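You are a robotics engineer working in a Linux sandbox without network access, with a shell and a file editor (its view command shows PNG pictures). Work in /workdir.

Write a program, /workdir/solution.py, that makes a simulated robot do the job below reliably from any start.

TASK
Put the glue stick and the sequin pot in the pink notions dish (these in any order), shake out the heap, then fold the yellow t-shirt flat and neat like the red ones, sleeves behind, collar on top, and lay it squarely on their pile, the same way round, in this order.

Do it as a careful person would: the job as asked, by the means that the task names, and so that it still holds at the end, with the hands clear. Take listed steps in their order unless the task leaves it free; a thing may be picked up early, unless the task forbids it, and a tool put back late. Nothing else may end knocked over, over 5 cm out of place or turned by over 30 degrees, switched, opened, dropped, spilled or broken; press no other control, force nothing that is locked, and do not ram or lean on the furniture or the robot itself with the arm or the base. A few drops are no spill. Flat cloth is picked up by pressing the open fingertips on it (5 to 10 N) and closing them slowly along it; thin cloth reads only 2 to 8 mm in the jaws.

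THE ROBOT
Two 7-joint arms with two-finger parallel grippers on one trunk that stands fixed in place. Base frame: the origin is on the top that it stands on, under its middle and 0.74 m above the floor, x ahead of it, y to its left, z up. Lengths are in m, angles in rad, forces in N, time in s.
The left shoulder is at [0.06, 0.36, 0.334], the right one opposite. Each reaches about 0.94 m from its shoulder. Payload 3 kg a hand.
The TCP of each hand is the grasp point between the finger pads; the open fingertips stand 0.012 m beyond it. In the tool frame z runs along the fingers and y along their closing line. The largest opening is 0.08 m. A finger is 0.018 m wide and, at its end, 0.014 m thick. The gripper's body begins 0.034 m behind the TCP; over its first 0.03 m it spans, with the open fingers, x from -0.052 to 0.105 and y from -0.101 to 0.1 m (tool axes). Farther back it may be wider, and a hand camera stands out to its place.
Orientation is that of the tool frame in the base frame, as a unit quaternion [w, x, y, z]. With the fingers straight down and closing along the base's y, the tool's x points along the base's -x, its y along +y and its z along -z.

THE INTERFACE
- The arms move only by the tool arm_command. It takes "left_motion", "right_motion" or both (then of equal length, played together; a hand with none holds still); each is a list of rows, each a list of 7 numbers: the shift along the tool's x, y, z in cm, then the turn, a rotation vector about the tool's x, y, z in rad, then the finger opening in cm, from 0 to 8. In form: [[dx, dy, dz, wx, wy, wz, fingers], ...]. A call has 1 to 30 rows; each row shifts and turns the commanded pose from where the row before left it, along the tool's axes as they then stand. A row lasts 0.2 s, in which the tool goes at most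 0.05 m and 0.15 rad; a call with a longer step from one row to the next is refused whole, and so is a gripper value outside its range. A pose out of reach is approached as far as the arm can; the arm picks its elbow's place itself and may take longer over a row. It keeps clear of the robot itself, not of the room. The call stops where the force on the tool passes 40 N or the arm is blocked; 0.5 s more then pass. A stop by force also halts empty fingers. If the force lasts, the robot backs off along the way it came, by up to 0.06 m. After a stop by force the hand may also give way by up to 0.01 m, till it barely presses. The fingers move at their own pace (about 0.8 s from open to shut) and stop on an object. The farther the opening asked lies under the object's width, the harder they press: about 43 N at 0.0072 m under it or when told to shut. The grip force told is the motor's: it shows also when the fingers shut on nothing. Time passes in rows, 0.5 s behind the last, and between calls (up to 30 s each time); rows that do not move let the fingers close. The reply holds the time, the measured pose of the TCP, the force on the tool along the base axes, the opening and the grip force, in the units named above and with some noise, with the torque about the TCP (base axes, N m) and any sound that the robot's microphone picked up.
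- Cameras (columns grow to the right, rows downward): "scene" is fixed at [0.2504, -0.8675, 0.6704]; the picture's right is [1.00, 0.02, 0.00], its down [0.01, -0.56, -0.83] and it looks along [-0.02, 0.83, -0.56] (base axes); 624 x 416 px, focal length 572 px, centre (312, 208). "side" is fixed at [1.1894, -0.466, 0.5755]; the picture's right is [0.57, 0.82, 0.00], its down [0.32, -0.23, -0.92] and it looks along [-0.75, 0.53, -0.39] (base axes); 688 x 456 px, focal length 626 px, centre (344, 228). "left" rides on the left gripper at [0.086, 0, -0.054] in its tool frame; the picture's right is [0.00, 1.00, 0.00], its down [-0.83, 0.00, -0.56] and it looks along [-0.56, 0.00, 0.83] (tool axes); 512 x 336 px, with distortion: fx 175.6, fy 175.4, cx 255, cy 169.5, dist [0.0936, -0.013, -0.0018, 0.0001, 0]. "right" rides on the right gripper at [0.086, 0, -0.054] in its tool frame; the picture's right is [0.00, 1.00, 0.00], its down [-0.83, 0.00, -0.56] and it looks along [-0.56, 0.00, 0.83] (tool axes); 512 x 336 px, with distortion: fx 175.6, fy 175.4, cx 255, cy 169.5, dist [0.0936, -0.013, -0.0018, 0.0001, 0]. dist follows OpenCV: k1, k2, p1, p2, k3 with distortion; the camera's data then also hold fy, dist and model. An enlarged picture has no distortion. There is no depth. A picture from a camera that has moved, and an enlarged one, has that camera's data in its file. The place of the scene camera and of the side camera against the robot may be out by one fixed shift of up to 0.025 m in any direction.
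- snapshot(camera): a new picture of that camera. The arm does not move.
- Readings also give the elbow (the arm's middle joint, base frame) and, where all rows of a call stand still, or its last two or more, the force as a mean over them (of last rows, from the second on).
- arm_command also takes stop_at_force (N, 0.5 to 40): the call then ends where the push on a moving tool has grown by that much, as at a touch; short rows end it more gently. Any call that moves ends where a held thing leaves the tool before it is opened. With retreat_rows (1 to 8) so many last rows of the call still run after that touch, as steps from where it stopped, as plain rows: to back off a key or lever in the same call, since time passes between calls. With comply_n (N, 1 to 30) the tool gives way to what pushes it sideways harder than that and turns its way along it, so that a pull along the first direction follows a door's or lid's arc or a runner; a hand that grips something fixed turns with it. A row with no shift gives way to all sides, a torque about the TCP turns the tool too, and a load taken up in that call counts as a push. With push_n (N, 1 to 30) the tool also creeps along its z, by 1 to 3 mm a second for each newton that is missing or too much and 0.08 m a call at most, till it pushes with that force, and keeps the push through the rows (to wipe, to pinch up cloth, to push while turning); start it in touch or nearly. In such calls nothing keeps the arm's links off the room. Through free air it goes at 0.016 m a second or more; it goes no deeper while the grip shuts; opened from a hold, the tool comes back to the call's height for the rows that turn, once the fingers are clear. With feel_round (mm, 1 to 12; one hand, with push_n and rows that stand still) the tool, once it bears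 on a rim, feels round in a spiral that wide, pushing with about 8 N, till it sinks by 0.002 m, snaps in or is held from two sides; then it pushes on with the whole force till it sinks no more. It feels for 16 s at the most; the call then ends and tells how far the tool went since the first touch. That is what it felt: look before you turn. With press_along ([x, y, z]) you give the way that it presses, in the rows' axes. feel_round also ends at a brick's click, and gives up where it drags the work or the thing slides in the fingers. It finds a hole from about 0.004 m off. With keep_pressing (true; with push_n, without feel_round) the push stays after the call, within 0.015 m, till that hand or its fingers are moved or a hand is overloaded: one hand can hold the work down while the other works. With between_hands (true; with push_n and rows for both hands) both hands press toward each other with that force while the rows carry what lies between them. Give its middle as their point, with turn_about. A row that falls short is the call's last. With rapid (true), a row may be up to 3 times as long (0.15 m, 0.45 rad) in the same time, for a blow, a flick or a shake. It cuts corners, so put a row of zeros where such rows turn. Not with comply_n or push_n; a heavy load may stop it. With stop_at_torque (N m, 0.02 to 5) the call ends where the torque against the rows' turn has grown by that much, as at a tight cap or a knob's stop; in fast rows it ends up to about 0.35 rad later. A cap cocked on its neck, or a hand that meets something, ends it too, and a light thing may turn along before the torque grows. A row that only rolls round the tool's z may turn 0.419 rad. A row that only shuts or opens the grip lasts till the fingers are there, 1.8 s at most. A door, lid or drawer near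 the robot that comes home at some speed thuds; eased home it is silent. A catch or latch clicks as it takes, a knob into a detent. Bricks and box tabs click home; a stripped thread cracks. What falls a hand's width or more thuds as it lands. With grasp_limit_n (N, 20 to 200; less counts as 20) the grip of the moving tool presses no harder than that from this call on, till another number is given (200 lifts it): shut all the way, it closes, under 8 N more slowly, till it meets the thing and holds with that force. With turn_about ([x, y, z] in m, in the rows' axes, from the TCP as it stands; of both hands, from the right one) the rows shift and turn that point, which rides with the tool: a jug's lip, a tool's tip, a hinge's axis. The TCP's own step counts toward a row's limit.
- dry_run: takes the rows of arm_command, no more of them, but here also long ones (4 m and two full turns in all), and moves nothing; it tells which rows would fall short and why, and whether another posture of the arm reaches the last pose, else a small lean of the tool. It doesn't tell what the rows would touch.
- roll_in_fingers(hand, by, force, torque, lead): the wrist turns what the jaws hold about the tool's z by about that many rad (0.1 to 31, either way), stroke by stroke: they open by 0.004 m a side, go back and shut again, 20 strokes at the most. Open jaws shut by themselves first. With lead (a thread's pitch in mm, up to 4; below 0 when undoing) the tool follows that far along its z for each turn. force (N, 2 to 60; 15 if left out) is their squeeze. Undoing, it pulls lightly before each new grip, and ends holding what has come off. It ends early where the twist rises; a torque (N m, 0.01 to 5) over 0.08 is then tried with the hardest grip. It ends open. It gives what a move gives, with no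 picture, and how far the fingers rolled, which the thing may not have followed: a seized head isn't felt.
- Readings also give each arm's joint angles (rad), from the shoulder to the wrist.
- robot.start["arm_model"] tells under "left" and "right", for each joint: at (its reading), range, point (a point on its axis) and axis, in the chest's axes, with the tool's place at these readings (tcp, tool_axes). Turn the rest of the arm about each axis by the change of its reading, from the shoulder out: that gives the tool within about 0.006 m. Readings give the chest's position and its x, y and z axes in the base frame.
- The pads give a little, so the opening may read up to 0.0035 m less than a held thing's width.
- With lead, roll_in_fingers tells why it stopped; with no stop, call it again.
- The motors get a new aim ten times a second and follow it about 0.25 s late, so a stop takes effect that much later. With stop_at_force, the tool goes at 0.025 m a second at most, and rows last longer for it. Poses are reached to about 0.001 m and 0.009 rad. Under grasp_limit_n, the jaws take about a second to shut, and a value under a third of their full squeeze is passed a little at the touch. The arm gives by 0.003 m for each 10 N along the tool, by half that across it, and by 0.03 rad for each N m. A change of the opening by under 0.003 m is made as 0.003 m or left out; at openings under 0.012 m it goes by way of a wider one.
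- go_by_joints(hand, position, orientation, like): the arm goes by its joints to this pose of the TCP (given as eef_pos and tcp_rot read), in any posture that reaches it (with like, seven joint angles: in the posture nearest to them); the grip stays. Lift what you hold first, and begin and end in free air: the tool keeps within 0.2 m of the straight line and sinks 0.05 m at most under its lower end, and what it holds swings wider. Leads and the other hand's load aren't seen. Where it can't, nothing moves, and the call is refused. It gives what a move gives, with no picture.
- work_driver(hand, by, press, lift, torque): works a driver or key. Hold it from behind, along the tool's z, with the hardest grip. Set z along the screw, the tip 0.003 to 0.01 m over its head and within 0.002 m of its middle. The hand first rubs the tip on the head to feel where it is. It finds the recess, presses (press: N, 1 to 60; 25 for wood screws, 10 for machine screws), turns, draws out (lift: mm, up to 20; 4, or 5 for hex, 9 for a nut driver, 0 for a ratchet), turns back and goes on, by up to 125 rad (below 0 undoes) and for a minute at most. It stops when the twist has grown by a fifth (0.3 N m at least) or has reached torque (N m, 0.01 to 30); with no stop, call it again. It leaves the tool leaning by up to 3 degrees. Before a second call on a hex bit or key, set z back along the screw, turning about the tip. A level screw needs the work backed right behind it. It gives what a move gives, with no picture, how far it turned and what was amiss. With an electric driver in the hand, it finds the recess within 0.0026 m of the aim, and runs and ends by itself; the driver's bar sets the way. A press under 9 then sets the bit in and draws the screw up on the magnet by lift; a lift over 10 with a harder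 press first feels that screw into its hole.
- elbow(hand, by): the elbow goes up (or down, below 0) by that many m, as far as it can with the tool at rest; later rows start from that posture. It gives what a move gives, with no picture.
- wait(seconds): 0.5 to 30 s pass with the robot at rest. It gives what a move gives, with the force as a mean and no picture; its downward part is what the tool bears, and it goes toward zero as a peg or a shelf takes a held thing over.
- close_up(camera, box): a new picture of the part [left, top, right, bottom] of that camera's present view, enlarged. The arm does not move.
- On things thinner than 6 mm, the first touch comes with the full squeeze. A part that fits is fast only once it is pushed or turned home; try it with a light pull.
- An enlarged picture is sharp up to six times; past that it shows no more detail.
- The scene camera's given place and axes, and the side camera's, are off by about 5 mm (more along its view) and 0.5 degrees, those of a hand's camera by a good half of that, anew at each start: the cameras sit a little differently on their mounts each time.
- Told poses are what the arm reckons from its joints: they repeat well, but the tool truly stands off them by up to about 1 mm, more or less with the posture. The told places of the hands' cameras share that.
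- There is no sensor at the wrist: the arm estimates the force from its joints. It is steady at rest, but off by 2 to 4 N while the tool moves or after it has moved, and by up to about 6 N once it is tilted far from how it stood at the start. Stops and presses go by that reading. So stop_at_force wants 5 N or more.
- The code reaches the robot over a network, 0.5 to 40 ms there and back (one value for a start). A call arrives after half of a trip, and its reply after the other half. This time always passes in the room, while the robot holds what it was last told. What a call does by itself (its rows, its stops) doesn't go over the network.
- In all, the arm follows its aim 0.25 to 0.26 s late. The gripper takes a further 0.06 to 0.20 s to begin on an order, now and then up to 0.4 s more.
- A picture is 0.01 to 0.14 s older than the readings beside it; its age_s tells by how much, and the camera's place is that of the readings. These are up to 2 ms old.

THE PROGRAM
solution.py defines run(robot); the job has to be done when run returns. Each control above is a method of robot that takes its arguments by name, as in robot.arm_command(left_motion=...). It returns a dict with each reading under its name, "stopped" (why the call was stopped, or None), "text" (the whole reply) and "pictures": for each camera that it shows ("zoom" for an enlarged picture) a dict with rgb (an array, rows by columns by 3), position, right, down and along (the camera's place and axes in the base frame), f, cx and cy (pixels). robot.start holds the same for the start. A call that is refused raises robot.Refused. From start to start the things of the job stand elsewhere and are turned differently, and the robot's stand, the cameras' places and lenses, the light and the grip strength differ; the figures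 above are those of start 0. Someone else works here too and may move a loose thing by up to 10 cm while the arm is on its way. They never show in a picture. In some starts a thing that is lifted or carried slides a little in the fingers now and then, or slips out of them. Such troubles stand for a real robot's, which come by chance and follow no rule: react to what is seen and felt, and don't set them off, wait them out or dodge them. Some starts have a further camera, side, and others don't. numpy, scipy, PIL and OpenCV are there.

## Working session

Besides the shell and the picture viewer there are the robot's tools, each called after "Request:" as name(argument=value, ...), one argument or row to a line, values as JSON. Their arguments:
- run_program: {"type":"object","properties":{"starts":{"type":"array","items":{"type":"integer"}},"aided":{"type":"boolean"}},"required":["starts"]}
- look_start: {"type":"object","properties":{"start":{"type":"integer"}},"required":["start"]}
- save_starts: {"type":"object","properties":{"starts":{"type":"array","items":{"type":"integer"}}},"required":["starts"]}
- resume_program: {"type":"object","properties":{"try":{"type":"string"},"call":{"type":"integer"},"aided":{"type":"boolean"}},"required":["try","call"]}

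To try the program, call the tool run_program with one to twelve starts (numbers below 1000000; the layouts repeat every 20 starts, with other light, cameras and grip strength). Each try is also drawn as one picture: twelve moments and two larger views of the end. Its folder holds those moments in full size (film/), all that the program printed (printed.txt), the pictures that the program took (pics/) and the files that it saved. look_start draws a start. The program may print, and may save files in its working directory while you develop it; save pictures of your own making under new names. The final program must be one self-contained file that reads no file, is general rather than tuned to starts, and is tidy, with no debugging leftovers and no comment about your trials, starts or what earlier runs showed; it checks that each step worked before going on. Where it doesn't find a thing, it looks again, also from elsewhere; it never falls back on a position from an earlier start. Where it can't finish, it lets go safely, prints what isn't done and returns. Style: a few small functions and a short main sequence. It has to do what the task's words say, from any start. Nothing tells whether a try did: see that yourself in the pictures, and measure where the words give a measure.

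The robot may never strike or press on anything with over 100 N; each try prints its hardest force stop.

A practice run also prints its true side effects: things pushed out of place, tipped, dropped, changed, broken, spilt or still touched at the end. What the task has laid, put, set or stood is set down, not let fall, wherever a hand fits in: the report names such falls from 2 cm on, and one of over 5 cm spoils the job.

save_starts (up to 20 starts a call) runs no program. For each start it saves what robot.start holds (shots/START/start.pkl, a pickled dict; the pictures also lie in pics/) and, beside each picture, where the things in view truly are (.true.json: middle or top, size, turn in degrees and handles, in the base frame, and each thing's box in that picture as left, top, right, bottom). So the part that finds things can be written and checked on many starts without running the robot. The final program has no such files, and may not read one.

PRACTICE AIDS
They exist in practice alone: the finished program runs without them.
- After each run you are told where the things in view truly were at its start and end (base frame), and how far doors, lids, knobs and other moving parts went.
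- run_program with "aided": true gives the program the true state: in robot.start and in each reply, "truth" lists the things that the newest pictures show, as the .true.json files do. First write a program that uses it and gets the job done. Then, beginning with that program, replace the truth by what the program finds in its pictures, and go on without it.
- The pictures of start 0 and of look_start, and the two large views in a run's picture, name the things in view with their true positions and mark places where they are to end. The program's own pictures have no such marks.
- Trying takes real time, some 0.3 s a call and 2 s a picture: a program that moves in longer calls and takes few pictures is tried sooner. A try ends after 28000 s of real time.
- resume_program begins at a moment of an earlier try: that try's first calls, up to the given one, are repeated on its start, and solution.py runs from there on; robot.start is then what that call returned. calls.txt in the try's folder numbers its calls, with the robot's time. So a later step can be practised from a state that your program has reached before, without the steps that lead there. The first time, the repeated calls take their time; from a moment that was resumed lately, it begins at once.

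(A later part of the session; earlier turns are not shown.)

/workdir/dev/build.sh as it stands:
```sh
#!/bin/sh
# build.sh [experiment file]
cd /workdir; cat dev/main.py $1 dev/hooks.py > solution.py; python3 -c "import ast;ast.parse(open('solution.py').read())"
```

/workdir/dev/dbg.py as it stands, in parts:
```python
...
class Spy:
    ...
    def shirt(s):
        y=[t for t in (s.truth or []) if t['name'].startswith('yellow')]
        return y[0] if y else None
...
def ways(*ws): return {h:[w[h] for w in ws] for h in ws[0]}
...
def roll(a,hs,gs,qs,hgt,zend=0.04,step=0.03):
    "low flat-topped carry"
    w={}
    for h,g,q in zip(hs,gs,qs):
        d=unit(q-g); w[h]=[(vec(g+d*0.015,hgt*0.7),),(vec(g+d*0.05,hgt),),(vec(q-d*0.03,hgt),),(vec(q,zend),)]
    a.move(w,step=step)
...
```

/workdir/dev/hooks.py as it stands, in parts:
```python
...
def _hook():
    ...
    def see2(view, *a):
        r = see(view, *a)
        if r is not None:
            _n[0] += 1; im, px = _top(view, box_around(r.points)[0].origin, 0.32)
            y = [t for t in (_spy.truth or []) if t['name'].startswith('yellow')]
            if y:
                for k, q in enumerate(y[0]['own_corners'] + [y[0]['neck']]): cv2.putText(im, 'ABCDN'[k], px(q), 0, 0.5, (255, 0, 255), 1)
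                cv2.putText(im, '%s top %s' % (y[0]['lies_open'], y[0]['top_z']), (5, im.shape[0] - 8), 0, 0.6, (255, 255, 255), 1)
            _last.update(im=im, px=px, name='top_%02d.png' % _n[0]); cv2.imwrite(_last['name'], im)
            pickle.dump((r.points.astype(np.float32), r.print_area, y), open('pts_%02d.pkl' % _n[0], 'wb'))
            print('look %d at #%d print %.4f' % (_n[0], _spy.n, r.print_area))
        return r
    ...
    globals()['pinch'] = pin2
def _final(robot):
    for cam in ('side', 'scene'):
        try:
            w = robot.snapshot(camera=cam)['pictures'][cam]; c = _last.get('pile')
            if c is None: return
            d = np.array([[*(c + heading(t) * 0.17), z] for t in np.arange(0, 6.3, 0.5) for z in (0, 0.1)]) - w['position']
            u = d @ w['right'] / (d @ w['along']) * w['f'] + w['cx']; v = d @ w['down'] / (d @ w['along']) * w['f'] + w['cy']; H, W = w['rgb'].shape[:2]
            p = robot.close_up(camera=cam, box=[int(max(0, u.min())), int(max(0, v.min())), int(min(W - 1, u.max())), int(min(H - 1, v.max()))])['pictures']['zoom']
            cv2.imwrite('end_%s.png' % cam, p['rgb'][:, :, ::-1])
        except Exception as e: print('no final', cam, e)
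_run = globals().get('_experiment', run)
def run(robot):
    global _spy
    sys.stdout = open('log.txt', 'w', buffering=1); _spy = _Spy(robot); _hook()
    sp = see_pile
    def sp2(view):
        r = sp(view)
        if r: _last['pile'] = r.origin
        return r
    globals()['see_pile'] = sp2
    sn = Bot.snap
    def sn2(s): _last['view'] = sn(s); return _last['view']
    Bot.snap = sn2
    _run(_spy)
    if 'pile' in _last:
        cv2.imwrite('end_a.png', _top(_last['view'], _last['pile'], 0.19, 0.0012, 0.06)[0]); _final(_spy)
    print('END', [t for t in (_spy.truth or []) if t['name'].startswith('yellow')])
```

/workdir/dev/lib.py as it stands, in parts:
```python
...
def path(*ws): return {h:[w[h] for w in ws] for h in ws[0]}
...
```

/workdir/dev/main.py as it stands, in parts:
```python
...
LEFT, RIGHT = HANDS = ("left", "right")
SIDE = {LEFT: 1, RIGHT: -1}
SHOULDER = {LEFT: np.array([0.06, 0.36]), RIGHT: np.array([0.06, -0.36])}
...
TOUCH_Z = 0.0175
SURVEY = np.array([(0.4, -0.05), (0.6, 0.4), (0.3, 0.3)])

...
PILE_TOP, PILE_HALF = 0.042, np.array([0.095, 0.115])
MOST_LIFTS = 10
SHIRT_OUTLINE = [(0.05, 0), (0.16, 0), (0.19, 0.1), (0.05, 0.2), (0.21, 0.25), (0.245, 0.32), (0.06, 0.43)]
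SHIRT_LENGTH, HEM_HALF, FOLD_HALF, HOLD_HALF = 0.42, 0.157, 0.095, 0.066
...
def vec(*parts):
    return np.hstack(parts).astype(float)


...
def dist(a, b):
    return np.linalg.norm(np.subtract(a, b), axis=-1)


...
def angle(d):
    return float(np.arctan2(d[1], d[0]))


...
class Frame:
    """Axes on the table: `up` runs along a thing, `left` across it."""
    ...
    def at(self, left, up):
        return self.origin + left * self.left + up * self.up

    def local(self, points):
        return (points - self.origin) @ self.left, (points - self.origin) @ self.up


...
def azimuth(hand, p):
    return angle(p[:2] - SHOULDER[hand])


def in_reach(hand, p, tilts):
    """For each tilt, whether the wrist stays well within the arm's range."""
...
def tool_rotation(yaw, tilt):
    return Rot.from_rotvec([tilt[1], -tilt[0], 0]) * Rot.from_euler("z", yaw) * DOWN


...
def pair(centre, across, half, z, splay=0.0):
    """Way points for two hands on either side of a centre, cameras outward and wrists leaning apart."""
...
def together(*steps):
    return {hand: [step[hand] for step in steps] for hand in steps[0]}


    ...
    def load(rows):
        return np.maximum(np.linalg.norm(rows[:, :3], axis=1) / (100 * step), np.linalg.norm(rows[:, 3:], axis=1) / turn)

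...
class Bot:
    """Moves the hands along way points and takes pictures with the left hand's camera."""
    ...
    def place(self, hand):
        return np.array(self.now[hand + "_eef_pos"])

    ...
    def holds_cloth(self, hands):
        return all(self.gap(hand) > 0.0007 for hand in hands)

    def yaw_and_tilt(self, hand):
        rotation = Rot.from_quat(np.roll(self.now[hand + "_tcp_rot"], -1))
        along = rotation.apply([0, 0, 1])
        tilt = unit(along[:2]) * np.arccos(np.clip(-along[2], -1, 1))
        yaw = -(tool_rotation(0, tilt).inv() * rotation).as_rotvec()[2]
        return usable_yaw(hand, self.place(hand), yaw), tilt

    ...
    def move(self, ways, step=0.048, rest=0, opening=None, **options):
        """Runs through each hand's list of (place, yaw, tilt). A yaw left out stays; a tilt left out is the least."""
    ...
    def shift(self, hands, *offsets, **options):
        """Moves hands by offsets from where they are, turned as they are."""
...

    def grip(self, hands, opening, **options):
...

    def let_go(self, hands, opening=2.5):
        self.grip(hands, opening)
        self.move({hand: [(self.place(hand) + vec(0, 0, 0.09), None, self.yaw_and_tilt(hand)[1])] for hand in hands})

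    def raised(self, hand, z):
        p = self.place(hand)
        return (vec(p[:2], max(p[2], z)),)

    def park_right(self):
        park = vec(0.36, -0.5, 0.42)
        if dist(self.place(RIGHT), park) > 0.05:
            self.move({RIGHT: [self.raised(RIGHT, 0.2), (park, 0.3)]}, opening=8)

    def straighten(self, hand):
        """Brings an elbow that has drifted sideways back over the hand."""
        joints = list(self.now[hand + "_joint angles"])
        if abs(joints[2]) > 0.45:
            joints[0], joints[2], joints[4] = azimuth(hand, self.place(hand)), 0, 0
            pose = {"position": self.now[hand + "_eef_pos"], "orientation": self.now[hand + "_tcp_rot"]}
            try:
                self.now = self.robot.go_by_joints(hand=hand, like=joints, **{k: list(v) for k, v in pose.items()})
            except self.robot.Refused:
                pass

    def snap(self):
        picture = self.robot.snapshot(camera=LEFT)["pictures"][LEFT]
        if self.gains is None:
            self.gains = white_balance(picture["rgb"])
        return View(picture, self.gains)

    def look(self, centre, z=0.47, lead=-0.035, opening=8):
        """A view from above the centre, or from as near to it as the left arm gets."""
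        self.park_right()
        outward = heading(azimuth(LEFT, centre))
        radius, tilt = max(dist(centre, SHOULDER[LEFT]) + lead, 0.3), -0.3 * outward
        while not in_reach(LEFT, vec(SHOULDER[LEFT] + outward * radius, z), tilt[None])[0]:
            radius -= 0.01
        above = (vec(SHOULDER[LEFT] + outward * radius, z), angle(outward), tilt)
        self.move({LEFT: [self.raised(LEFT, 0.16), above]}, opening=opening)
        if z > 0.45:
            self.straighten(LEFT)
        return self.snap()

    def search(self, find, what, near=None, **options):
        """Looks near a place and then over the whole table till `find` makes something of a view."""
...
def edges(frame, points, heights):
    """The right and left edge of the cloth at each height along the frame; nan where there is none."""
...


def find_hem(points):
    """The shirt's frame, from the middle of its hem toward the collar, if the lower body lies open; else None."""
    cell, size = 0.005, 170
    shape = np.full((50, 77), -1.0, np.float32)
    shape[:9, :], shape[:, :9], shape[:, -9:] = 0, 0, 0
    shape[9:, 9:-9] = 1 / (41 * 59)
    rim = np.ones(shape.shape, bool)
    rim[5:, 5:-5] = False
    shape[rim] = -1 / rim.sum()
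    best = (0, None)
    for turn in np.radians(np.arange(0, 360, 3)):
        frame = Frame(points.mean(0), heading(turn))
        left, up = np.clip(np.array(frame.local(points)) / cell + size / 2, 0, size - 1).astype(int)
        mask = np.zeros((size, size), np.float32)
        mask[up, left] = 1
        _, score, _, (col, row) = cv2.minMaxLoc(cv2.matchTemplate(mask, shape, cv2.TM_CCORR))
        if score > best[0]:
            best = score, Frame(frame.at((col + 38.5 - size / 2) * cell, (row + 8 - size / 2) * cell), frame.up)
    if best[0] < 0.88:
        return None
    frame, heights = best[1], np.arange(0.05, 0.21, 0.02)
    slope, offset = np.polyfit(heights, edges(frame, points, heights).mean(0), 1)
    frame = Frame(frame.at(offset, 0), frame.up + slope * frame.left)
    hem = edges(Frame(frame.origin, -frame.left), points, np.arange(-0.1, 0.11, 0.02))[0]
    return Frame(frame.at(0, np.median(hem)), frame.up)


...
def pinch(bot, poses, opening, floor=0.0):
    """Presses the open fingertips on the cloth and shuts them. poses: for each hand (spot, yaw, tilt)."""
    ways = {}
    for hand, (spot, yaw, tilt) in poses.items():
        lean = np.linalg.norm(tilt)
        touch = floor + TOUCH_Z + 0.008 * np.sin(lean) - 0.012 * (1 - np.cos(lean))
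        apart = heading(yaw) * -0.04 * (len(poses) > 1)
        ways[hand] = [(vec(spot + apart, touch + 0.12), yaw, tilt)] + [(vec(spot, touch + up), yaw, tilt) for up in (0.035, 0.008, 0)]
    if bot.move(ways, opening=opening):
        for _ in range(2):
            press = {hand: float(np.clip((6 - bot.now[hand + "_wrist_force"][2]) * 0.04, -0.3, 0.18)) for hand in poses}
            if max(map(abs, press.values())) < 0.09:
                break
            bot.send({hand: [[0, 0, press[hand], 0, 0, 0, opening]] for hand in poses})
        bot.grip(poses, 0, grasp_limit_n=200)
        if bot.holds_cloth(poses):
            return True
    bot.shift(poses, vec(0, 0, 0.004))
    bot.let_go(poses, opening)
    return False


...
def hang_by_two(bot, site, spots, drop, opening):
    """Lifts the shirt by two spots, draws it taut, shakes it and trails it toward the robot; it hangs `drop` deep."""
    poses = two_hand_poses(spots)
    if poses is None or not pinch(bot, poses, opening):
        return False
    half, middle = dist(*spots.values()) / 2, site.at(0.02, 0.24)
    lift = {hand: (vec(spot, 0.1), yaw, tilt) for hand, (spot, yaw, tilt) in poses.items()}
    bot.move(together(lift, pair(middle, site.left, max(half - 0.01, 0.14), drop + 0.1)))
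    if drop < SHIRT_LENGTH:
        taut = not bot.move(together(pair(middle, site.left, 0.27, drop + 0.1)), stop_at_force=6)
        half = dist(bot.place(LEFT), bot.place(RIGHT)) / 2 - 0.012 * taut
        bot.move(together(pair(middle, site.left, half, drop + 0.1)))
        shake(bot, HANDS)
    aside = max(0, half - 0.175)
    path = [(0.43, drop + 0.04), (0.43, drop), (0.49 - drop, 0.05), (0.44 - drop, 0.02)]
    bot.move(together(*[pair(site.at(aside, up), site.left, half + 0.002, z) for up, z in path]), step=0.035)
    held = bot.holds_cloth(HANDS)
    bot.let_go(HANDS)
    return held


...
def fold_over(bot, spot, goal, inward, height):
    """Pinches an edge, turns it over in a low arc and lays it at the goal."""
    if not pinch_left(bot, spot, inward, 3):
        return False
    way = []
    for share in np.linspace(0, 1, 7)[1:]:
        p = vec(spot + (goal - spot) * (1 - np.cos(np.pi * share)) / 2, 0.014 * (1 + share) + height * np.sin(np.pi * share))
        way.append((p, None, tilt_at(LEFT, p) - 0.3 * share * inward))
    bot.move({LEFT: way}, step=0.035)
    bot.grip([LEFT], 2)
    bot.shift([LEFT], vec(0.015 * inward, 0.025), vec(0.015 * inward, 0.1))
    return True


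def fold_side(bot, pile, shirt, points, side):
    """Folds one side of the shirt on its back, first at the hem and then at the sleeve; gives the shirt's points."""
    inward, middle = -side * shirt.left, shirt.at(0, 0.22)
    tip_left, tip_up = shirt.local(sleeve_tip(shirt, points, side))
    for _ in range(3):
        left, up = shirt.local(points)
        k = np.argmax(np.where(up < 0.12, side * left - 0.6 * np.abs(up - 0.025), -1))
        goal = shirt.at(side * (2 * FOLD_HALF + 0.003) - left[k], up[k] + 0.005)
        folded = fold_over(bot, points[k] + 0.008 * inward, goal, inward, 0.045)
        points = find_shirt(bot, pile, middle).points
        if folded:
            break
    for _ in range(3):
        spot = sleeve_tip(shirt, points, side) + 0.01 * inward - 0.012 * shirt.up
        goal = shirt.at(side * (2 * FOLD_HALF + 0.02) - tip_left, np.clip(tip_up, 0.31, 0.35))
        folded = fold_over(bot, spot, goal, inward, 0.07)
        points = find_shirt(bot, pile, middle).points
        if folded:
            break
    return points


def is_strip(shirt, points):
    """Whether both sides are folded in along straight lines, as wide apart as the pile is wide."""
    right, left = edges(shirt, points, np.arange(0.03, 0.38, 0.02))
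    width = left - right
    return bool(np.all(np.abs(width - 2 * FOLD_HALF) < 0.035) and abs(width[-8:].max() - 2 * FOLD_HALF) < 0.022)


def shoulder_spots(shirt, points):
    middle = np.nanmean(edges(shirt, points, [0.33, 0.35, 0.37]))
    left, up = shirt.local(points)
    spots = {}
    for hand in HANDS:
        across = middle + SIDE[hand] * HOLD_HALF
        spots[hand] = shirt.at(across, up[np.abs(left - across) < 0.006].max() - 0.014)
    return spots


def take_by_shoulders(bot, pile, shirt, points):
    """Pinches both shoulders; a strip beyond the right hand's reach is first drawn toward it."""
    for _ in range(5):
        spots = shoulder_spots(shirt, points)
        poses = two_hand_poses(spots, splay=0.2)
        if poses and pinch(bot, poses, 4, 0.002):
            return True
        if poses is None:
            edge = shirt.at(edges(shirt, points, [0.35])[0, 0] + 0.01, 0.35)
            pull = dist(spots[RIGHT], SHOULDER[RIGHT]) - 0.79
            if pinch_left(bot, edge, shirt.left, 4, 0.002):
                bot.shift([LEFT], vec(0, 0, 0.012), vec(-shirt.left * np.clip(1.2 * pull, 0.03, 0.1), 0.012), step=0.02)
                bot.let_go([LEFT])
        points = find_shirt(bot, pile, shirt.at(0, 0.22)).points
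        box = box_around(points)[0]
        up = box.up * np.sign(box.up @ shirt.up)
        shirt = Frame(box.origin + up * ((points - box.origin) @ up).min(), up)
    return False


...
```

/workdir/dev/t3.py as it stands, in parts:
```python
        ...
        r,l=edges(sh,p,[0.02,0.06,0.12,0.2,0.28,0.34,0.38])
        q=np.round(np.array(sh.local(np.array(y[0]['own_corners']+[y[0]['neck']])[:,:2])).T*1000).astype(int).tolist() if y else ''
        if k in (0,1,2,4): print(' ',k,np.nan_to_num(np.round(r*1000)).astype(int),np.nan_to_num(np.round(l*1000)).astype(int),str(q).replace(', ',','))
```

View /workdir/dev/out/s.png

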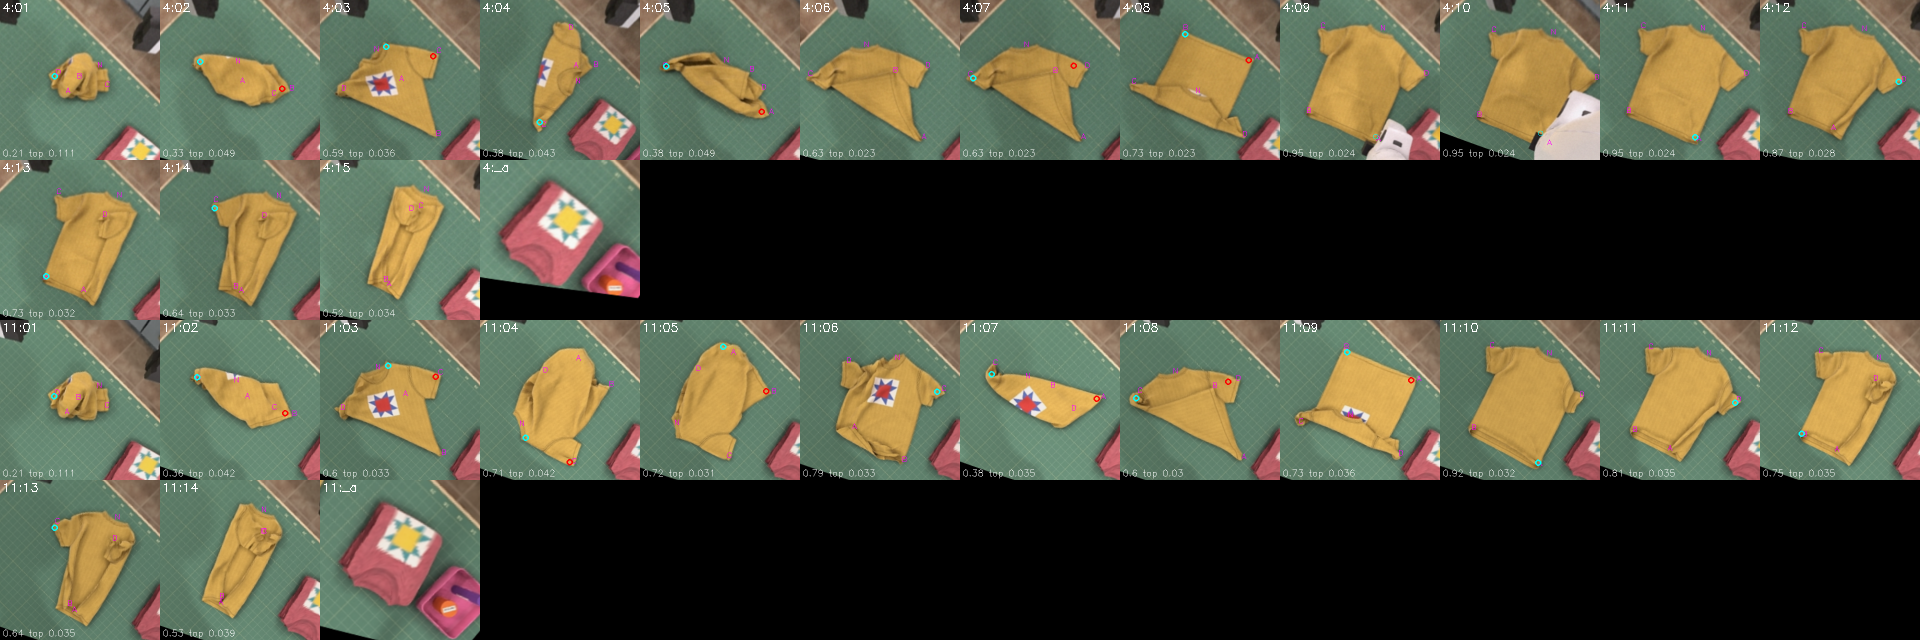

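```bash
cd /workdir && sed -n '/look 6 at/,/look 7 at/p;/look 8 at/,/look 11 at/p' runs/021_start4/log.txt | cut -c1-220; for s in 0 1 2 7 9 11; do sed -n '/choose_site/,$p' runs/021_start$s/log.txt | grep '  ! ' | grep -v 'changed by' | cut -c1-170; done
```

```text
look 6 at #125 print 0.0000
   #126 n6 t256 l [0.557, 0.376, 0.47] g79.6 F[-1, -2, 2] q[-0.2, 0.0, 0.2, 1.7, -0.0, 1.8, -0.0]
look 7 at #127 print 0.0000
look 8 at #142 print 0.0002
< find_hem F(0.718,0.208,155)
> hang_by_two at #142 ( {[0.767, 0.337] [0.662, 0.084]} 0.420 3)
   #143 n19 t299 l [0.767, 0.338, 0.018] g29.6 F[-1, 0, 1] q[-0.1, 0.9, 0.2, 1.5, -0.2, 0.7, -1.8] r [0.663, 0.084, 0.018] g30.0 F[1, 0, 0] q[1.1, 1.3, -0.8, 1.2, 0.9, 1.1, -0.9]
   #144 n1 t299 l [0.767, 0.338, 0.016] g29.6 F[0, 0, 2] q[-0.1, 0.9, 0.2, 1.5, -0.2, 0.7, -1.8] r [0.663, 0.084, 0.016] g30.0 F[1, 0, 1] q[1.1, 1.3, -0.8, 1.2, 0.9, 1.1, -0.9]
   #145 n1 t300 l [0.767, 0.338, 0.015] g29.6 F[-1, 0, 3] q[-0.1, 0.9, 0.2, 1.5, -0.2, 0.7, -1.8] r [0.663, 0.085, 0.015] g30.0 F[1, 0, 2] q[1.1, 1.3, -0.8, 1.2, 0.9, 1.0, -0.9]
   #146 n1 t306 l [0.767, 0.339, 0.015] g3.2 F[-2, 0, 3] q[-0.1, 0.9, 0.2, 1.5, -0.2, 0.7, -1.8] r [0.663, 0.085, 0.015] g2.4 F[0, 1, 3] q[1.1, 1.3, -0.8, 1.2, 0.9, 1.1, -0.9]
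  pinch True [3.2, 2.4]
   #147 n12 t309 l [0.633, 0.394, 0.519] g3.2 F[0, 1, 1] q[-0.3, 0.1, 0.3, 1.5, -0.0, 1.6, -2.1] r [0.517, 0.138, 0.52] g2.4 F[1, -1, -1] q[1.4, 0.7, -1.1, 0.9, 0.6, 1.8, -0.5]
   #148 n25 t314 l [0.426, 0.467, 0.02] g3.2 F[1, 0, 2] q[-0.4, 0.3, 0.1, 2.7, -0.3, 0.1, -2.1] r [0.312, 0.218, 0.02] g2.4 F[0, -1, 1] q[1.8, 0.9, -0.7, 1.8, 0.9, 0.7, -0.5]
   #149 n1 t315 l [0.426, 0.467, 0.02] g24.8 F[1, 1, 1] q[-0.4, 0.3, 0.1, 2.7, -0.3, 0.1, -2.1] r [0.311, 0.218, 0.02] g25.2 F[-1, 0, 0] q[1.8, 0.9, -0.7, 1.8, 0.9, 0.7, -0.5]
   #150 n2 t316 l [0.425, 0.467, 0.11] g24.8 F[0, 0, 0] q[-0.4, 0.0, 0.2, 2.8, -0.0, 0.4, -2.3] r [0.311, 0.219, 0.109] g25.2 F[1, 0, 1] q[1.9, 0.8, -0.8, 1.9, 0.8, 0.9, -0.4]
< hang_by_two True
   #151 n18 t317 r [0.312, 0.219, 0.111] g80.0 F[0, 0, 0] q[1.9, 0.8, -0.9, 1.9, 0.8, 0.8, -0.4]
  ! #151 stopped in row 2 (left hand): the arm was blocked (arm near the other arm); the commanded pose is now the measured one
   #152 n15 t321 l [0.514, 0.264, 0.471] g79.6 F[0, 0, 1] q[-0.5, -0.1, 0.7, 1.8, 0.1, 1.8, -0.1]
   #153 n0 t322 l [0.514, 0.265, 0.471] g79.6 F[0, 0, 1] q[-0.0, -0.1, 0.2, 1.8, 0.0, 1.8, -0.0]
look 9 at #154 print 0.0000
< find_hem F(0.349,0.353,-22)
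< lies_flat True
> fold_over at #154 ( [0.319, 0.211] [0.362, 0.303] [0.38, 0.925] 0.045)
   #155 n13 t324 l [0.42, 0.238, 0.308] g29.6 F[0, 0, 1] q[0.0, -0.4, 0.3, 2.5, 0.1, 1.1, -0.1]
  ! #155 left hand out of reach, approached as far as the arm can: row 5 (row 5: the arm would meet the other arm; short by 0.027 m and 0.035 rad)
   #156 n1 t324 l [0.42, 0.238, 0.309] g29.6 F[0, 0, 1] q[0.0, -0.4, 0.3, 2.5, 0.1, 1.1, -0.1]
   #157 n1 t325 l [0.42, 0.238, 0.309] g29.6 F[0, 0, 1] q[0.0, -0.4, 0.3, 2.5, 0.1, 1.1, -0.1]
   #158 n1 t326 l [0.42, 0.238, 0.309] g0.0 F[0, 0, 1] q[0.0, -0.4, 0.3, 2.5, 0.1, 1.1, -0.1]
   #159 n1 t327 l [0.42, 0.238, 0.312] g0.0 F[0, 1, 0] q[0.0, -0.4, 0.3, 2.5, 0.1, 1.1, -0.1]
   #160 n1 t328 l [0.42, 0.238, 0.312] g30.0 F[0, 0, 0] q[0.0, -0.4, 0.3, 2.5, 0.1, 1.1, -0.1]
   #161 n2 t329 l [0.42, 0.238, 0.402] g30.0 F[1, 0, 0] q[0.0, -0.5, 0.2, 2.4, 0.1, 1.4, -0.1]
  pinch False [30.0]
< fold_over False
   #162 n18 t330 r [0.311, 0.218, 0.19] g80.0 F[0, -1, -2] q[2.0, 0.7, -1.0, 1.9, 0.7, 1.0, -0.4]
  ! #162 right hand out of reach, approached as far as the arm can: row 2 (row 2: the arm would meet the other arm; short by 0.01 m and 0.0 rad)
   #163 n4 t331 l [0.42, 0.238, 0.402] g80.0 F[0, 0, 0] q[0.0, -0.5, 0.2, 2.4, 0.1, 1.4, -0.1]
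  ! #163 left hand out of reach, approached as far as the arm can: row 1 (row 1: the arm would meet the other arm; short by 0.0 m and 0.105 rad)
look 10 at #164 print 0.0000
> fold_over at #164 ( [0.35, 0.233] [0.369, 0.265] [0.38, 0.925] 0.045)
   #165 n10 t332 l [0.42, 0.238, 0.402] g30.4 F[0, 0, 0] q[0.0, -0.5, 0.2, 2.4, 0.1, 1.4, -0.1]
  ! #165 left hand out of reach, approached as far as the arm can: row 1 (row 1: the arm would meet the other arm; short by 0.046 m and 0.035 rad)
   #166 n1 t333 l [0.42, 0.238, 0.402] g30.4 F[0, 0, 0] q[0.0, -0.5, 0.2, 2.4, 0.1, 1.4, -0.1]
   #167 n1 t334 l [0.42, 0.238, 0.402] g30.4 F[0, 0, 0] q[0.0, -0.5, 0.2, 2.4, 0.1, 1.4, -0.1]
   #168 n1 t335 l [0.42, 0.238, 0.402] g0.0 F[0, 0, 0] q[0.0, -0.5, 0.2, 2.4, 0.1, 1.4, -0.1]
   #169 n1 t336 l [0.42, 0.238, 0.406] g0.0 F[0, 0, -1] q[0.0, -0.5, 0.2, 2.4, 0.1, 1.4, -0.1]
   #170 n1 t336 l [0.42, 0.238, 0.406] g30.0 F[0, 0, -1] q[0.0, -0.5, 0.2, 2.4, 0.1, 1.4, -0.1]
   #171 n2 t337 l [0.42, 0.238, 0.496] g30.0 F[-1, 0, 0] q[0.0, -0.5, 0.2, 2.1, 0.1, 1.6, -0.1]
  pinch False [30.0]
< fold_over False
   #172 n17 t342 r [0.362, -0.5, 0.42] g80.0 F[-2, 1, 0] q[2.0, 0.9, -2.6, 2.5, 0.4, 1.5, -1.1]
   #173 n4 t343 l [0.518, 0.277, 0.47] g80.0 F[0, -1, 1] q[-0.0, -0.1, 0.2, 1.8, 0.0, 1.8, -0.0]
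look 11 at #174 print 0.0000
  ! #174 right hand out of reach, approached as far as the arm can: row 24 (row 24: the arm would meet the robot's body; short by 0.023 m and 0.017 rad)
```

```bash
cd /workdir && cat > dev/t4.py <<'E'
import sys; sys.path.insert(0,'/workdir/dev')
from main import *
import pickle,glob,re
np.set_printoptions(linewidth=200)
for f in sorted(glob.glob('runs/02[01]_*/pts_*.pkl')):
    p,a,y=pickle.load(open(f,'rb')); p=p.astype(float)
    if not y or y[0]['lies_open']<0.5: continue
    sh=find_hem(p); A,B=np.array(y[0]['own_corners'])[:2,:2]; d=dist(A,B)
    if sh is None:
        if d>0.28 and y[0]['lies_open']>0.6: print(f[5:-4],'none %.3f'%d,y[0]['lies_open'])
        continue
    r,l=edges(sh,p,np.arange(0.03,0.19,0.02)); hem=edges(Frame(sh.origin,-sh.left),p,np.arange(-0.13,0.14,0.02))[0]
    print(f[5:-4],'err %.3f'%dist(sh.origin,(A+B)/2),'side %.3f hem %.3f'%(np.abs(np.r_[l,-r]-0.156).max(),np.abs(hem).max()),y[0]['lies_open'])
E
python3 dev/t4.py
```

```text
020_start10/pts_07 err 0.005 side 0.002 hem 0.005 0.73
020_start10/pts_10 err 0.004 side 0.002 hem 0.006 0.73
020_start10/pts_13 err 0.004 side 0.003 hem 0.007 0.73
020_start10/pts_14 err 0.006 side 0.004 hem 0.008 0.73
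020_start10/pts_17 err 0.003 side 0.006 hem 0.008 0.69
020_start10/pts_20 err 0.004 side 0.002 hem 0.011 0.69
020_start2/pts_04 err 0.006 side 0.005 hem 0.013 0.67
020_start2/pts_09 none 0.289 0.65
020_start2/pts_10 none 0.289 0.65
020_start2/pts_11 none 0.289 0.65
020_start4/pts_04 err 0.010 side 0.008 hem 0.012 0.73
020_start4/pts_13 err 0.006 side 0.005 hem 0.006 0.74
020_start4/pts_14 err 0.006 side 0.005 hem 0.006 0.74
020_start4/pts_16 none 0.286 0.68
020_start4/pts_17 err 0.007 side 0.006 hem 0.012 0.71
020_start4/pts_20 err 0.005 side 0.002 hem 0.007 0.75
021_start0/pts_04 err 0.008 side 0.002 hem 0.010 0.68
021_start0/pts_05 err 0.024 side 0.003 hem 0.004 0.86
021_start0/pts_06 err 0.012 side 0.002 hem 0.005 0.94
021_start0/pts_07 err 0.023 side 0.038 hem 0.090 0.84
021_start0/pts_08 err 0.387 side 0.035 hem 0.027 0.72
021_start1/pts_04 err 0.006 side 0.004 hem 0.011 0.7
021_start1/pts_05 err 0.007 side 0.010 hem 0.007 0.92
021_start1/pts_06 err 0.032 side 0.033 hem 0.053 0.85
021_start1/pts_07 err 0.388 side 0.029 hem 0.029 0.76
021_start1/pts_08 err 0.398 side 0.074 hem 0.053 0.68
021_start11/pts_03 err 0.245 side 0.068 hem 0.090 0.6
021_start11/pts_04 err 0.370 side 0.067 hem 0.096 0.71
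021_start11/pts_05 err 0.058 side 0.027 hem 0.025 0.72
021_start11/pts_06 err 0.042 side 0.019 hem 0.029 0.79
021_start11/pts_09 err 0.001 side 0.004 hem 0.005 0.73
021_start11/pts_10 err 0.018 side 0.006 hem 0.004 0.92
021_start11/pts_11 err 0.393 side 0.083 hem 0.079 0.81
021_start11/pts_12 err 0.394 side 0.032 hem 0.036 0.75
021_start11/pts_13 err 0.400 side 0.070 hem 0.075 0.64
021_start2/pts_10 err 0.005 side 0.002 hem 0.007 0.73
021_start4/pts_03 err 0.247 side 0.074 hem 0.131 0.59
021_start4/pts_06 none 0.289 0.63
021_start4/pts_07 none 0.289 0.63
021_start4/pts_08 err 0.008 side 0.003 hem 0.007 0.73
021_start4/pts_09 err 0.011 side 0.004 hem 0.005 0.95
021_start4/pts_10 err 0.021 side 0.048 hem 0.052 0.95
021_start4/pts_11 err 0.011 side 0.005 hem 0.006 0.95
021_start4/pts_12 err 0.022 side 0.036 hem 0.152 0.87
021_start4/pts_13 err 0.388 side 0.035 hem 0.028 0.73
021_start4/pts_14 err 0.388 side 0.070 hem 0.059 0.64
021_start7/pts_03 err 0.005 side 0.004 hem 0.006 0.68
021_start7/pts_04 err 0.023 side 0.001 hem 0.002 0.9
021_start7/pts_05 err 0.041 side 0.034 hem 0.085 0.83
021_start7/pts_06 err 0.373 side 0.030 hem 0.019 0.74
021_start7/pts_07 err 0.374 side 0.074 hem 0.057 0.64
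021_start9/pts_03 err 0.004 side 0.003 hem 0.004 0.75
021_start9/pts_04 err 0.008 side 0.001 hem 0.002 0.93
021_start9/pts_05 err 0.420 side 0.085 hem 0.073 0.81
021_start9/pts_06 err 0.397 side 0.033 hem 0.020 0.73
021_start9/pts_07 err 0.396 side 0.070 hem 0.060 0.64
```

```bash
cd /workdir && for s in 0 1 2 4 7 9 11; do echo == $s; sed -n '1,/choose_site/p' runs/021_start$s/log.txt | grep -B1 '  ! ' | grep -v '^--' | sed 's/ F\[[^]]*\]//; s/left hand out of reach, approached as far as the arm can://; s/the arm would meet//' | paste - - | cut -c1-170; done; grep -m1 ' r \[' runs/021_start0/log.txt
```

```text
== 0
   #11 n11 t18 l [0.2, -0.249, 0.374] g80.0 q[0.7, 0.6, 1.0, 1.3, -0.4, 1.7, 0.3]	  ! #11  row 11 (row 11:  the other arm; short by 0.036 m and 0.052 rad)
   #29 n8 t47 l [0.154, -0.214, 0.188] g79.8 q[0.5, 0.5, 0.9, 2.0, -0.5, 1.0, -0.3]	  ! #29  row 4 (row 4:  the other arm; short by 0.007 m and 0.07 rad)
   #31 n6 t48 l [0.158, -0.224, 0.214] g79.8 q[0.5, 0.5, 1.0, 2.0, -0.5, 1.0, -0.2]	  ! #31  row 2 (row 2:  the other arm; short by 0.009 m and 0.035 rad)
   #36 n11 t55 l [0.2, -0.25, 0.375] g79.8 q[0.7, 0.6, 1.0, 1.3, -0.4, 1.7, 0.3]	  ! #36  row 11 (row 11:  the other arm; short by 0.037 m and 0.07 rad)
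   #54 n9 t82 l [0.196, -0.259, 0.196] g80.0 q[0.6, 0.7, 1.0, 1.7, -0.6, 1.2, -0.2]	  ! #54  row 5 (row 5:  the other arm; short by 0.007 m and 0.07 rad)
   #56 n6 t83 l [0.195, -0.259, 0.204] g80.0 q[0.5, 0.7, 1.0, 1.8, -0.6, 1.0, -0.1]	  ! #56  row 2 (row 2:  the other arm; short by 0.025 m and 0.087 rad)
== 1
   #12 n10 t23 l [0.255, -0.251, 0.372] g79.9 q[0.7, 0.7, 0.9, 1.2, -0.5, 1.8, 0.3]	  ! #12  row 10 (row 10:  the other arm; short by 0.03 m and 0.052 rad)
   #39 n16 t64 l [0.244, -0.25, 0.368] g79.7 q[0.6, 0.7, 1.0, 1.2, -0.5, 1.8, 0.3]	  ! #39  row 16 (row 16:  the other arm; short by 0.031 m and 0.052 rad)
   #44 n10 t70 l [0.255, -0.251, 0.371] g79.7 q[0.7, 0.7, 0.9, 1.2, -0.5, 1.8, 0.3]	  ! #44  row 10 (row 10:  the other arm; short by 0.03 m and 0.052 rad)
   #64 n6 t98 l [0.246, -0.284, 0.326] g79.9 q[0.7, 0.7, 0.8, 1.2, -0.5, 1.6, 0.2]	  ! #64  row 6 (row 6:  the other arm; short by 0.035 m and 0.087 rad)
== 2
   #12 n10 t21 l [0.244, -0.241, 0.365] g80.0 q[0.6, 0.6, 1.0, 1.3, -0.4, 1.7, 0.3]	  ! #12  row 10 (row 10:  the other arm; short by 0.015 m and 0.017 rad)
   #30 n10 t50 l [0.219, -0.215, 0.225] g80.0 q[0.6, 0.5, 0.8, 1.8, -0.4, 1.3, 0.0]	  ! #30  row 9 (row 9:  the other arm; short by 0.009 m and 0.105 rad)
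   #39 n15 t65 l [0.235, -0.239, 0.365] g80.0 q[0.5, 0.7, 1.1, 1.3, -0.5, 1.8, 0.3]	  ! #39  row 15 (row 15:  the other arm; short by 0.013 m and 0.017 rad)
   #44 n10 t72 l [0.244, -0.242, 0.367] g80.0 q[0.6, 0.6, 1.0, 1.3, -0.4, 1.7, 0.3]	  ! #44  row 10 (row 10:  the other arm; short by 0.013 m and 0.017 rad)
   #64 n6 t102 l [0.237, -0.255, 0.346] g80.0 q[0.7, 0.6, 0.9, 1.3, -0.4, 1.7, 0.2]	  ! #64  row 6 (row 6:  the other arm; short by 0.014 m and 0.035 rad)
== 4
   #29 n8 t50 l [0.173, -0.199, 0.214] g79.6 q[0.8, 0.4, 0.6, 1.9, -0.2, 1.1, -0.1]	  ! #29  row 6 (row 6:  the other arm; short by 0.003 m and 0.035 rad)
   #31 n6 t51 l [0.176, -0.204, 0.235] g79.6 q[0.8, 0.3, 0.6, 2.0, -0.2, 0.9, -0.1]	  ! #31  row 3 (row 3:  the other arm; short by 0.017 m and 0.052 rad)
   #55 n6 t85 l [0.221, -0.254, 0.247] g80.0 q[0.6, 0.5, 0.8, 1.8, -0.4, 1.0, 0.3]	  ! #55  row 4 (row 4:  the other arm; short by 0.035 m and 0.087 rad)
== 7
   #12 n10 t24 l [0.251, -0.25, 0.372] g80.0 q[0.6, 0.7, 1.0, 1.2, -0.5, 1.8, 0.3]	  ! #12  row 10 (row 10:  the other arm; short by 0.03 m and 0.052 rad)
   #39 n16 t65 l [0.244, -0.249, 0.369] g80.0 q[-1.2, -0.7, 2.1, 1.3, 0.5, 1.8, -0.2]	  ! #39  row 16 (row 16:  the other arm; short by 0.03 m and 0.052 rad)
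   #44 n10 t73 l [0.252, -0.25, 0.375] g80.0 q[0.6, 0.7, 1.0, 1.2, -0.5, 1.8, 0.3]	  ! #44  row 10 (row 10:  the other arm; short by 0.03 m and 0.052 rad)
   #64 n6 t101 l [0.245, -0.28, 0.33] g79.8 q[0.8, 0.7, 0.8, 1.3, -0.4, 1.6, 0.2]	  ! #64  row 6 (row 6:  the other arm; short by 0.031 m and 0.07 rad)
== 9
   #11 n10 t18 l [0.253, -0.246, 0.375] g80.0 q[0.6, 0.6, 1.0, 1.3, -0.5, 1.8, 0.3]	  ! #11  row 10 (row 10:  the other arm; short by 0.034 m and 0.052 rad)
   #29 n8 t46 l [0.211, -0.232, 0.21] g79.7 q[0.6, 0.6, 0.9, 1.8, -0.5, 1.2, -0.0]	  ! #29  row 6 (row 6:  the other arm; short by 0.01 m and 0.087 rad)
   #31 n6 t48 l [0.213, -0.237, 0.223] g79.7 q[0.5, 0.5, 0.9, 1.9, -0.5, 1.0, 0.0]	  ! #31  row 3 (row 3:  the other arm; short by 0.026 m and 0.07 rad)
   #36 n10 t54 l [0.253, -0.247, 0.376] g79.7 q[0.6, 0.6, 0.9, 1.3, -0.4, 1.7, 0.3]	  ! #36  row 10 (row 10:  the other arm; short by 0.034 m and 0.052 rad)
   #47 n2 t70 l [0.549, -0.006, 0.126] g9.3 q[0.0, 0.6, 0.7, 2.0, -0.5, 0.8, 0.3]	  ! #47 stopped in row 2 (left hand): the held thing left the tool; the commanded pose i
   #68 n6 t106 l [0.245, -0.281, 0.325] g80.0 q[0.8, 0.7, 0.8, 1.3, -0.4, 1.6, 0.2]	  ! #68  row 6 (row 6:  the other arm; short by 0.036 m and 0.087 rad)
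== 11
   #12 n10 t19 l [0.27, -0.245, 0.379] g80.1 q[0.6, 0.7, 1.0, 1.2, -0.5, 1.8, 0.3]	  ! #12  row 10 (row 10:  the other arm; short by 0.046 m and 0.07 rad)
   #42 n16 t69 l [0.259, -0.243, 0.37] g79.8 q[0.6, 0.6, 1.0, 1.3, -0.5, 1.7, 0.3]	  ! #42  row 16 (row 16:  the other arm; short by 0.045 m and 0.087 rad)
   #47 n10 t75 l [0.271, -0.246, 0.38] g79.8 q[0.6, 0.7, 1.0, 1.2, -0.5, 1.8, 0.3]	  ! #47  row 10 (row 10:  the other arm; short by 0.046 m and 0.07 rad)
   #65 n9 t104 l [0.281, -0.303, 0.232] g80.1 q[0.8, 0.9, 0.7, 1.1, -0.5, 1.6, 0.1]	  ! #65  row 9 (row 9:  the other arm; short by 0.011 m and 0.122 rad)
   #67 n5 t105 l [0.262, -0.291, 0.312] g80.1 q[0.8, 0.7, 0.8, 1.2, -0.4, 1.6, 0.2]	  ! #67  row 4 (row 4:  the other arm; short by 0.004 m and 0.017 rad)
   #1 n9 t2 r [0.36, -0.5, 0.42] g80.0 F[0, 1, 0] q[-0.0, -0.8, -0.3, 2.5, -0.2, 1.4, -0.5]
```

```bash
cd /workdir && cat > dev/ed.py <<'E'
s=open('/workdir/dev/main.py').read()
def rep(a,b):
    global s
    assert s.count(a)==1,(s.count(a),a)
    s=s.replace(a,b)
def between(a,b,new):
    global s
    i=s.index(a); j=s.index(b,i) if b else len(s); s=s[:i]+new+s[j:]
def save(): open('/workdir/dev/main.py','w').write(s)
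E
python3 - <<'E'
import sys; sys.path.insert(0,'dev')
from ed import *
between('    def raised(self','    def snap(self','''    def raised(self, hand, z):
        p = self.place(hand)
        return (vec(p[:2], max(p[2], z)), *self.yaw_and_tilt(hand))

    def travel(self, hand, p, yaw, tilt, opening=8):
        """Takes an empty hand through free air to a pose, and undoes any sideways drift of its elbow."""
        self.move({hand: [self.raised(hand, 0.16), (p, yaw, tilt)]}, opening=opening)
        joints = list(self.now[hand + "_joint angles"])
        if dist(self.place(hand), p) > 0.05 or (p[2] > 0.4 and abs(joints[2]) > 0.45):
            joints[0], joints[2], joints[4] = -SIDE[hand] * azimuth(hand, p), 0, 0
            orientation = np.roll(tool_rotation(yaw, tilt).as_quat(), 1)
            try:
                self.now = self.robot.go_by_joints(hand=hand, position=list(p), orientation=list(orientation), like=joints)
            except self.robot.Refused:
                pass

    def park_right(self):
        if dist(self.place(RIGHT), PARK) > 0.05:
            self.travel(RIGHT, PARK, 0.3, vec(0, 0))

''')
between('        radius, tilt = max(dist(centre','        return self.snap()\n\n    def search','''        p, tilt = vec(SHOULDER[LEFT] + outward * max(dist(centre, SHOULDER[LEFT]) + lead, 0.3), z), -0.3 * outward
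        while not in_reach(LEFT, p, tilt[None])[0] or dist(p[:2], SHOULDER[RIGHT]) < 0.29:
            p[:2] -= 0.01 * outward
        self.travel(LEFT, p, angle(outward), tilt, opening)
''')
rep('SURVEY =','PARK = np.array([0.36, -0.5, 0.42])\nSURVEY =')
rep('''    hem = edges(Frame(frame.origin, -frame.left), points, np.arange(-0.1, 0.11, 0.02))[0]
    return Frame(frame.at(0, np.median(hem)), frame.up)
''','''    hem = edges(Frame(frame.origin, -frame.left), points, np.arange(-0.12, 0.13, 0.02))[0]
    frame = Frame(frame.at(0, np.median(hem)), frame.up)
    sides = np.abs(edges(frame, points, np.arange(0.03, 0.19, 0.02)))
    return frame if np.all(np.abs(sides - HEM_HALF) < 0.016) and np.all(np.abs(hem - np.median(hem)) < 0.022) else None
''')
rep('''    if bot.move(ways, opening=opening):
        for _ in range(2):
            press = {hand: float(np.clip((6 - ''','''    if bot.move(ways, opening=opening) and all(dist(bot.place(hand), ways[hand][-1][0]) < 0.015 for hand in poses):
        for _ in range(2):
            press = {hand: float(np.clip((7 - ''')
rep('''    path = [(0.43, drop + 0.04), (0.43, drop), (0.49 - drop, 0.05), (0.44 - drop, 0.02)]''',
    '''    path = [(0.45, drop + 0.04), (0.45, drop), (0.5 - drop, 0.05), (0.435 - drop, 0.02)]''')
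rep('''    held = bot.holds_cloth(HANDS)
    bot.let_go(HANDS)
''','''    held = bot.holds_cloth(HANDS)
    bot.let_go(HANDS, 2.5, -0.025 * site.up)
''')
between('    def let_go(self','    def raised','''    def let_go(self, hands, opening, brush=(0, 0)):
        """Opens the fingers and rises; a brush sideways on the way lays down what stood between them."""
        self.grip(hands, opening)
        self.shift(hands, vec(brush, 0.002), vec(brush, 0.09))

''')
rep('''    bot.grip([LEFT], 2)
    bot.shift([LEFT], vec(0.015 * inward, 0.025), vec(0.015 * inward, 0.1))
''','''    bot.grip([LEFT], 2)
    bot.shift([LEFT], vec(0.015 * inward, 0.02), vec(0.015 * inward, 0.1))
''')
rep("side * (2 * FOLD_HALF + 0.003) - left[k], up[k] + 0.005)","side * (2 * FOLD_HALF + 0.014) - left[k], up[k])")
rep("side * (2 * FOLD_HALF + 0.02) - tip_left, np.clip(tip_up, 0.31, 0.35))","side * (2 * FOLD_HALF + 0.006) - tip_left, np.clip(tip_up, 0.32, 0.36))")
between('def is_strip','def take_by_shoulders','''def is_strip(shirt, points):
    """Whether both sides are folded in along straight lines, as wide apart as the pile is wide."""
    right, left = edges(shirt, points, np.arange(0.03, 0.38, 0.02))
    width = left - right
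    return bool(np.all(width < 0.215) and np.all(width[:8] > 0.135) and np.all(width[8:] > 0.16))


def shoulder_spots(shirt, points):
    """Spots just inside the strip's upper corners, low enough for the pinch to take the folded sleeves too."""
    right, left = np.nanmean(edges(shirt, points, [0.35, 0.365, 0.38]), axis=1)
    across, up = shirt.local(points)
    places = {LEFT: left - INSET, RIGHT: right + INSET}
    return {hand: shirt.at(at, up[np.abs(across - at) < 0.006].max() - DEPTH) for hand, at in places.items()}


''')
rep('pinch(bot, poses, 4, 0.002)','pinch(bot, poses, OPENING, 0.001)')
rep('bot.let_go([LEFT])\n','bot.let_go([LEFT], 4)\n')
rep('''    bot.let_go(HANDS)
    bot.move(together(pair(pile''','''    bot.let_go(HANDS, OPENING - 1)
    bot.move(together(pair(pile''')
rep('MOST_LIFTS = 10','MOST_LIFTS = 8\nINSET, DEPTH, OPENING = 0.022, 0.028, 6')
save()
h=open('dev/hooks.py').read()
h=h.replace("def _final(robot):","def _final(robot, tag='end', zs=(0, 0.1)):").replace("for z in (0, 0.1)]","for z in zs]").replace("'end_%s.png' % cam","'%s_%s.png' % (tag, cam)")
h=h.replace("    _run(_spy)\n","""    mv = Bot.move
    def mv2(s, ways, **k):
        r = mv(s, ways, **k)
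        if k.get('rest') == 5: _final(_spy, 'hang', (0.05, 0.52))
        return r
    Bot.move = mv2
    _run(_spy)
""")
open('dev/hooks.py','w').write(h)
E
cat > dev/x1.py <<'E'

import os
_st = int(os.getcwd().split('start')[-1])
INSET, DEPTH, OPENING = [(0.022, 0.028, 6), (0.022, 0.038, 4), (0.018, 0.024, 5)][_st // 20 % 3]
E
sh dev/build.sh dev/x1.py; python3 - <<'E'
import pickle,glob,json
for d in sorted(glob.glob('/workdir/shots/*'),key=lambda d:int(d.split('/')[-1])):
    for f in glob.glob(d+'/pics/*true.json'):
        T=json.load(open(f)); T=T if isinstance(T,list) else T.get('things',T)
        y=[t for t in T if t['name'].startswith('yellow')]
        if y:
            import numpy as np
            v=np.array(y[0]['neck'][:2])-y[0]['centre'][:2]; print(d.split('/')[-1],round(np.degrees(np.arctan2(v[1],v[0]))),end='; '); break
E
```

```text
0 120; 1 120; 2 -60; 3 -15; 4 -60; 5 -60; 6 165; 7 120; 8 -60; 9 120; 10 -60; 11 -60; 12 -60; 13 -60; 14 -60; 15 -60; 16 -60; 17 120; 18 165; 19 -60; 
```

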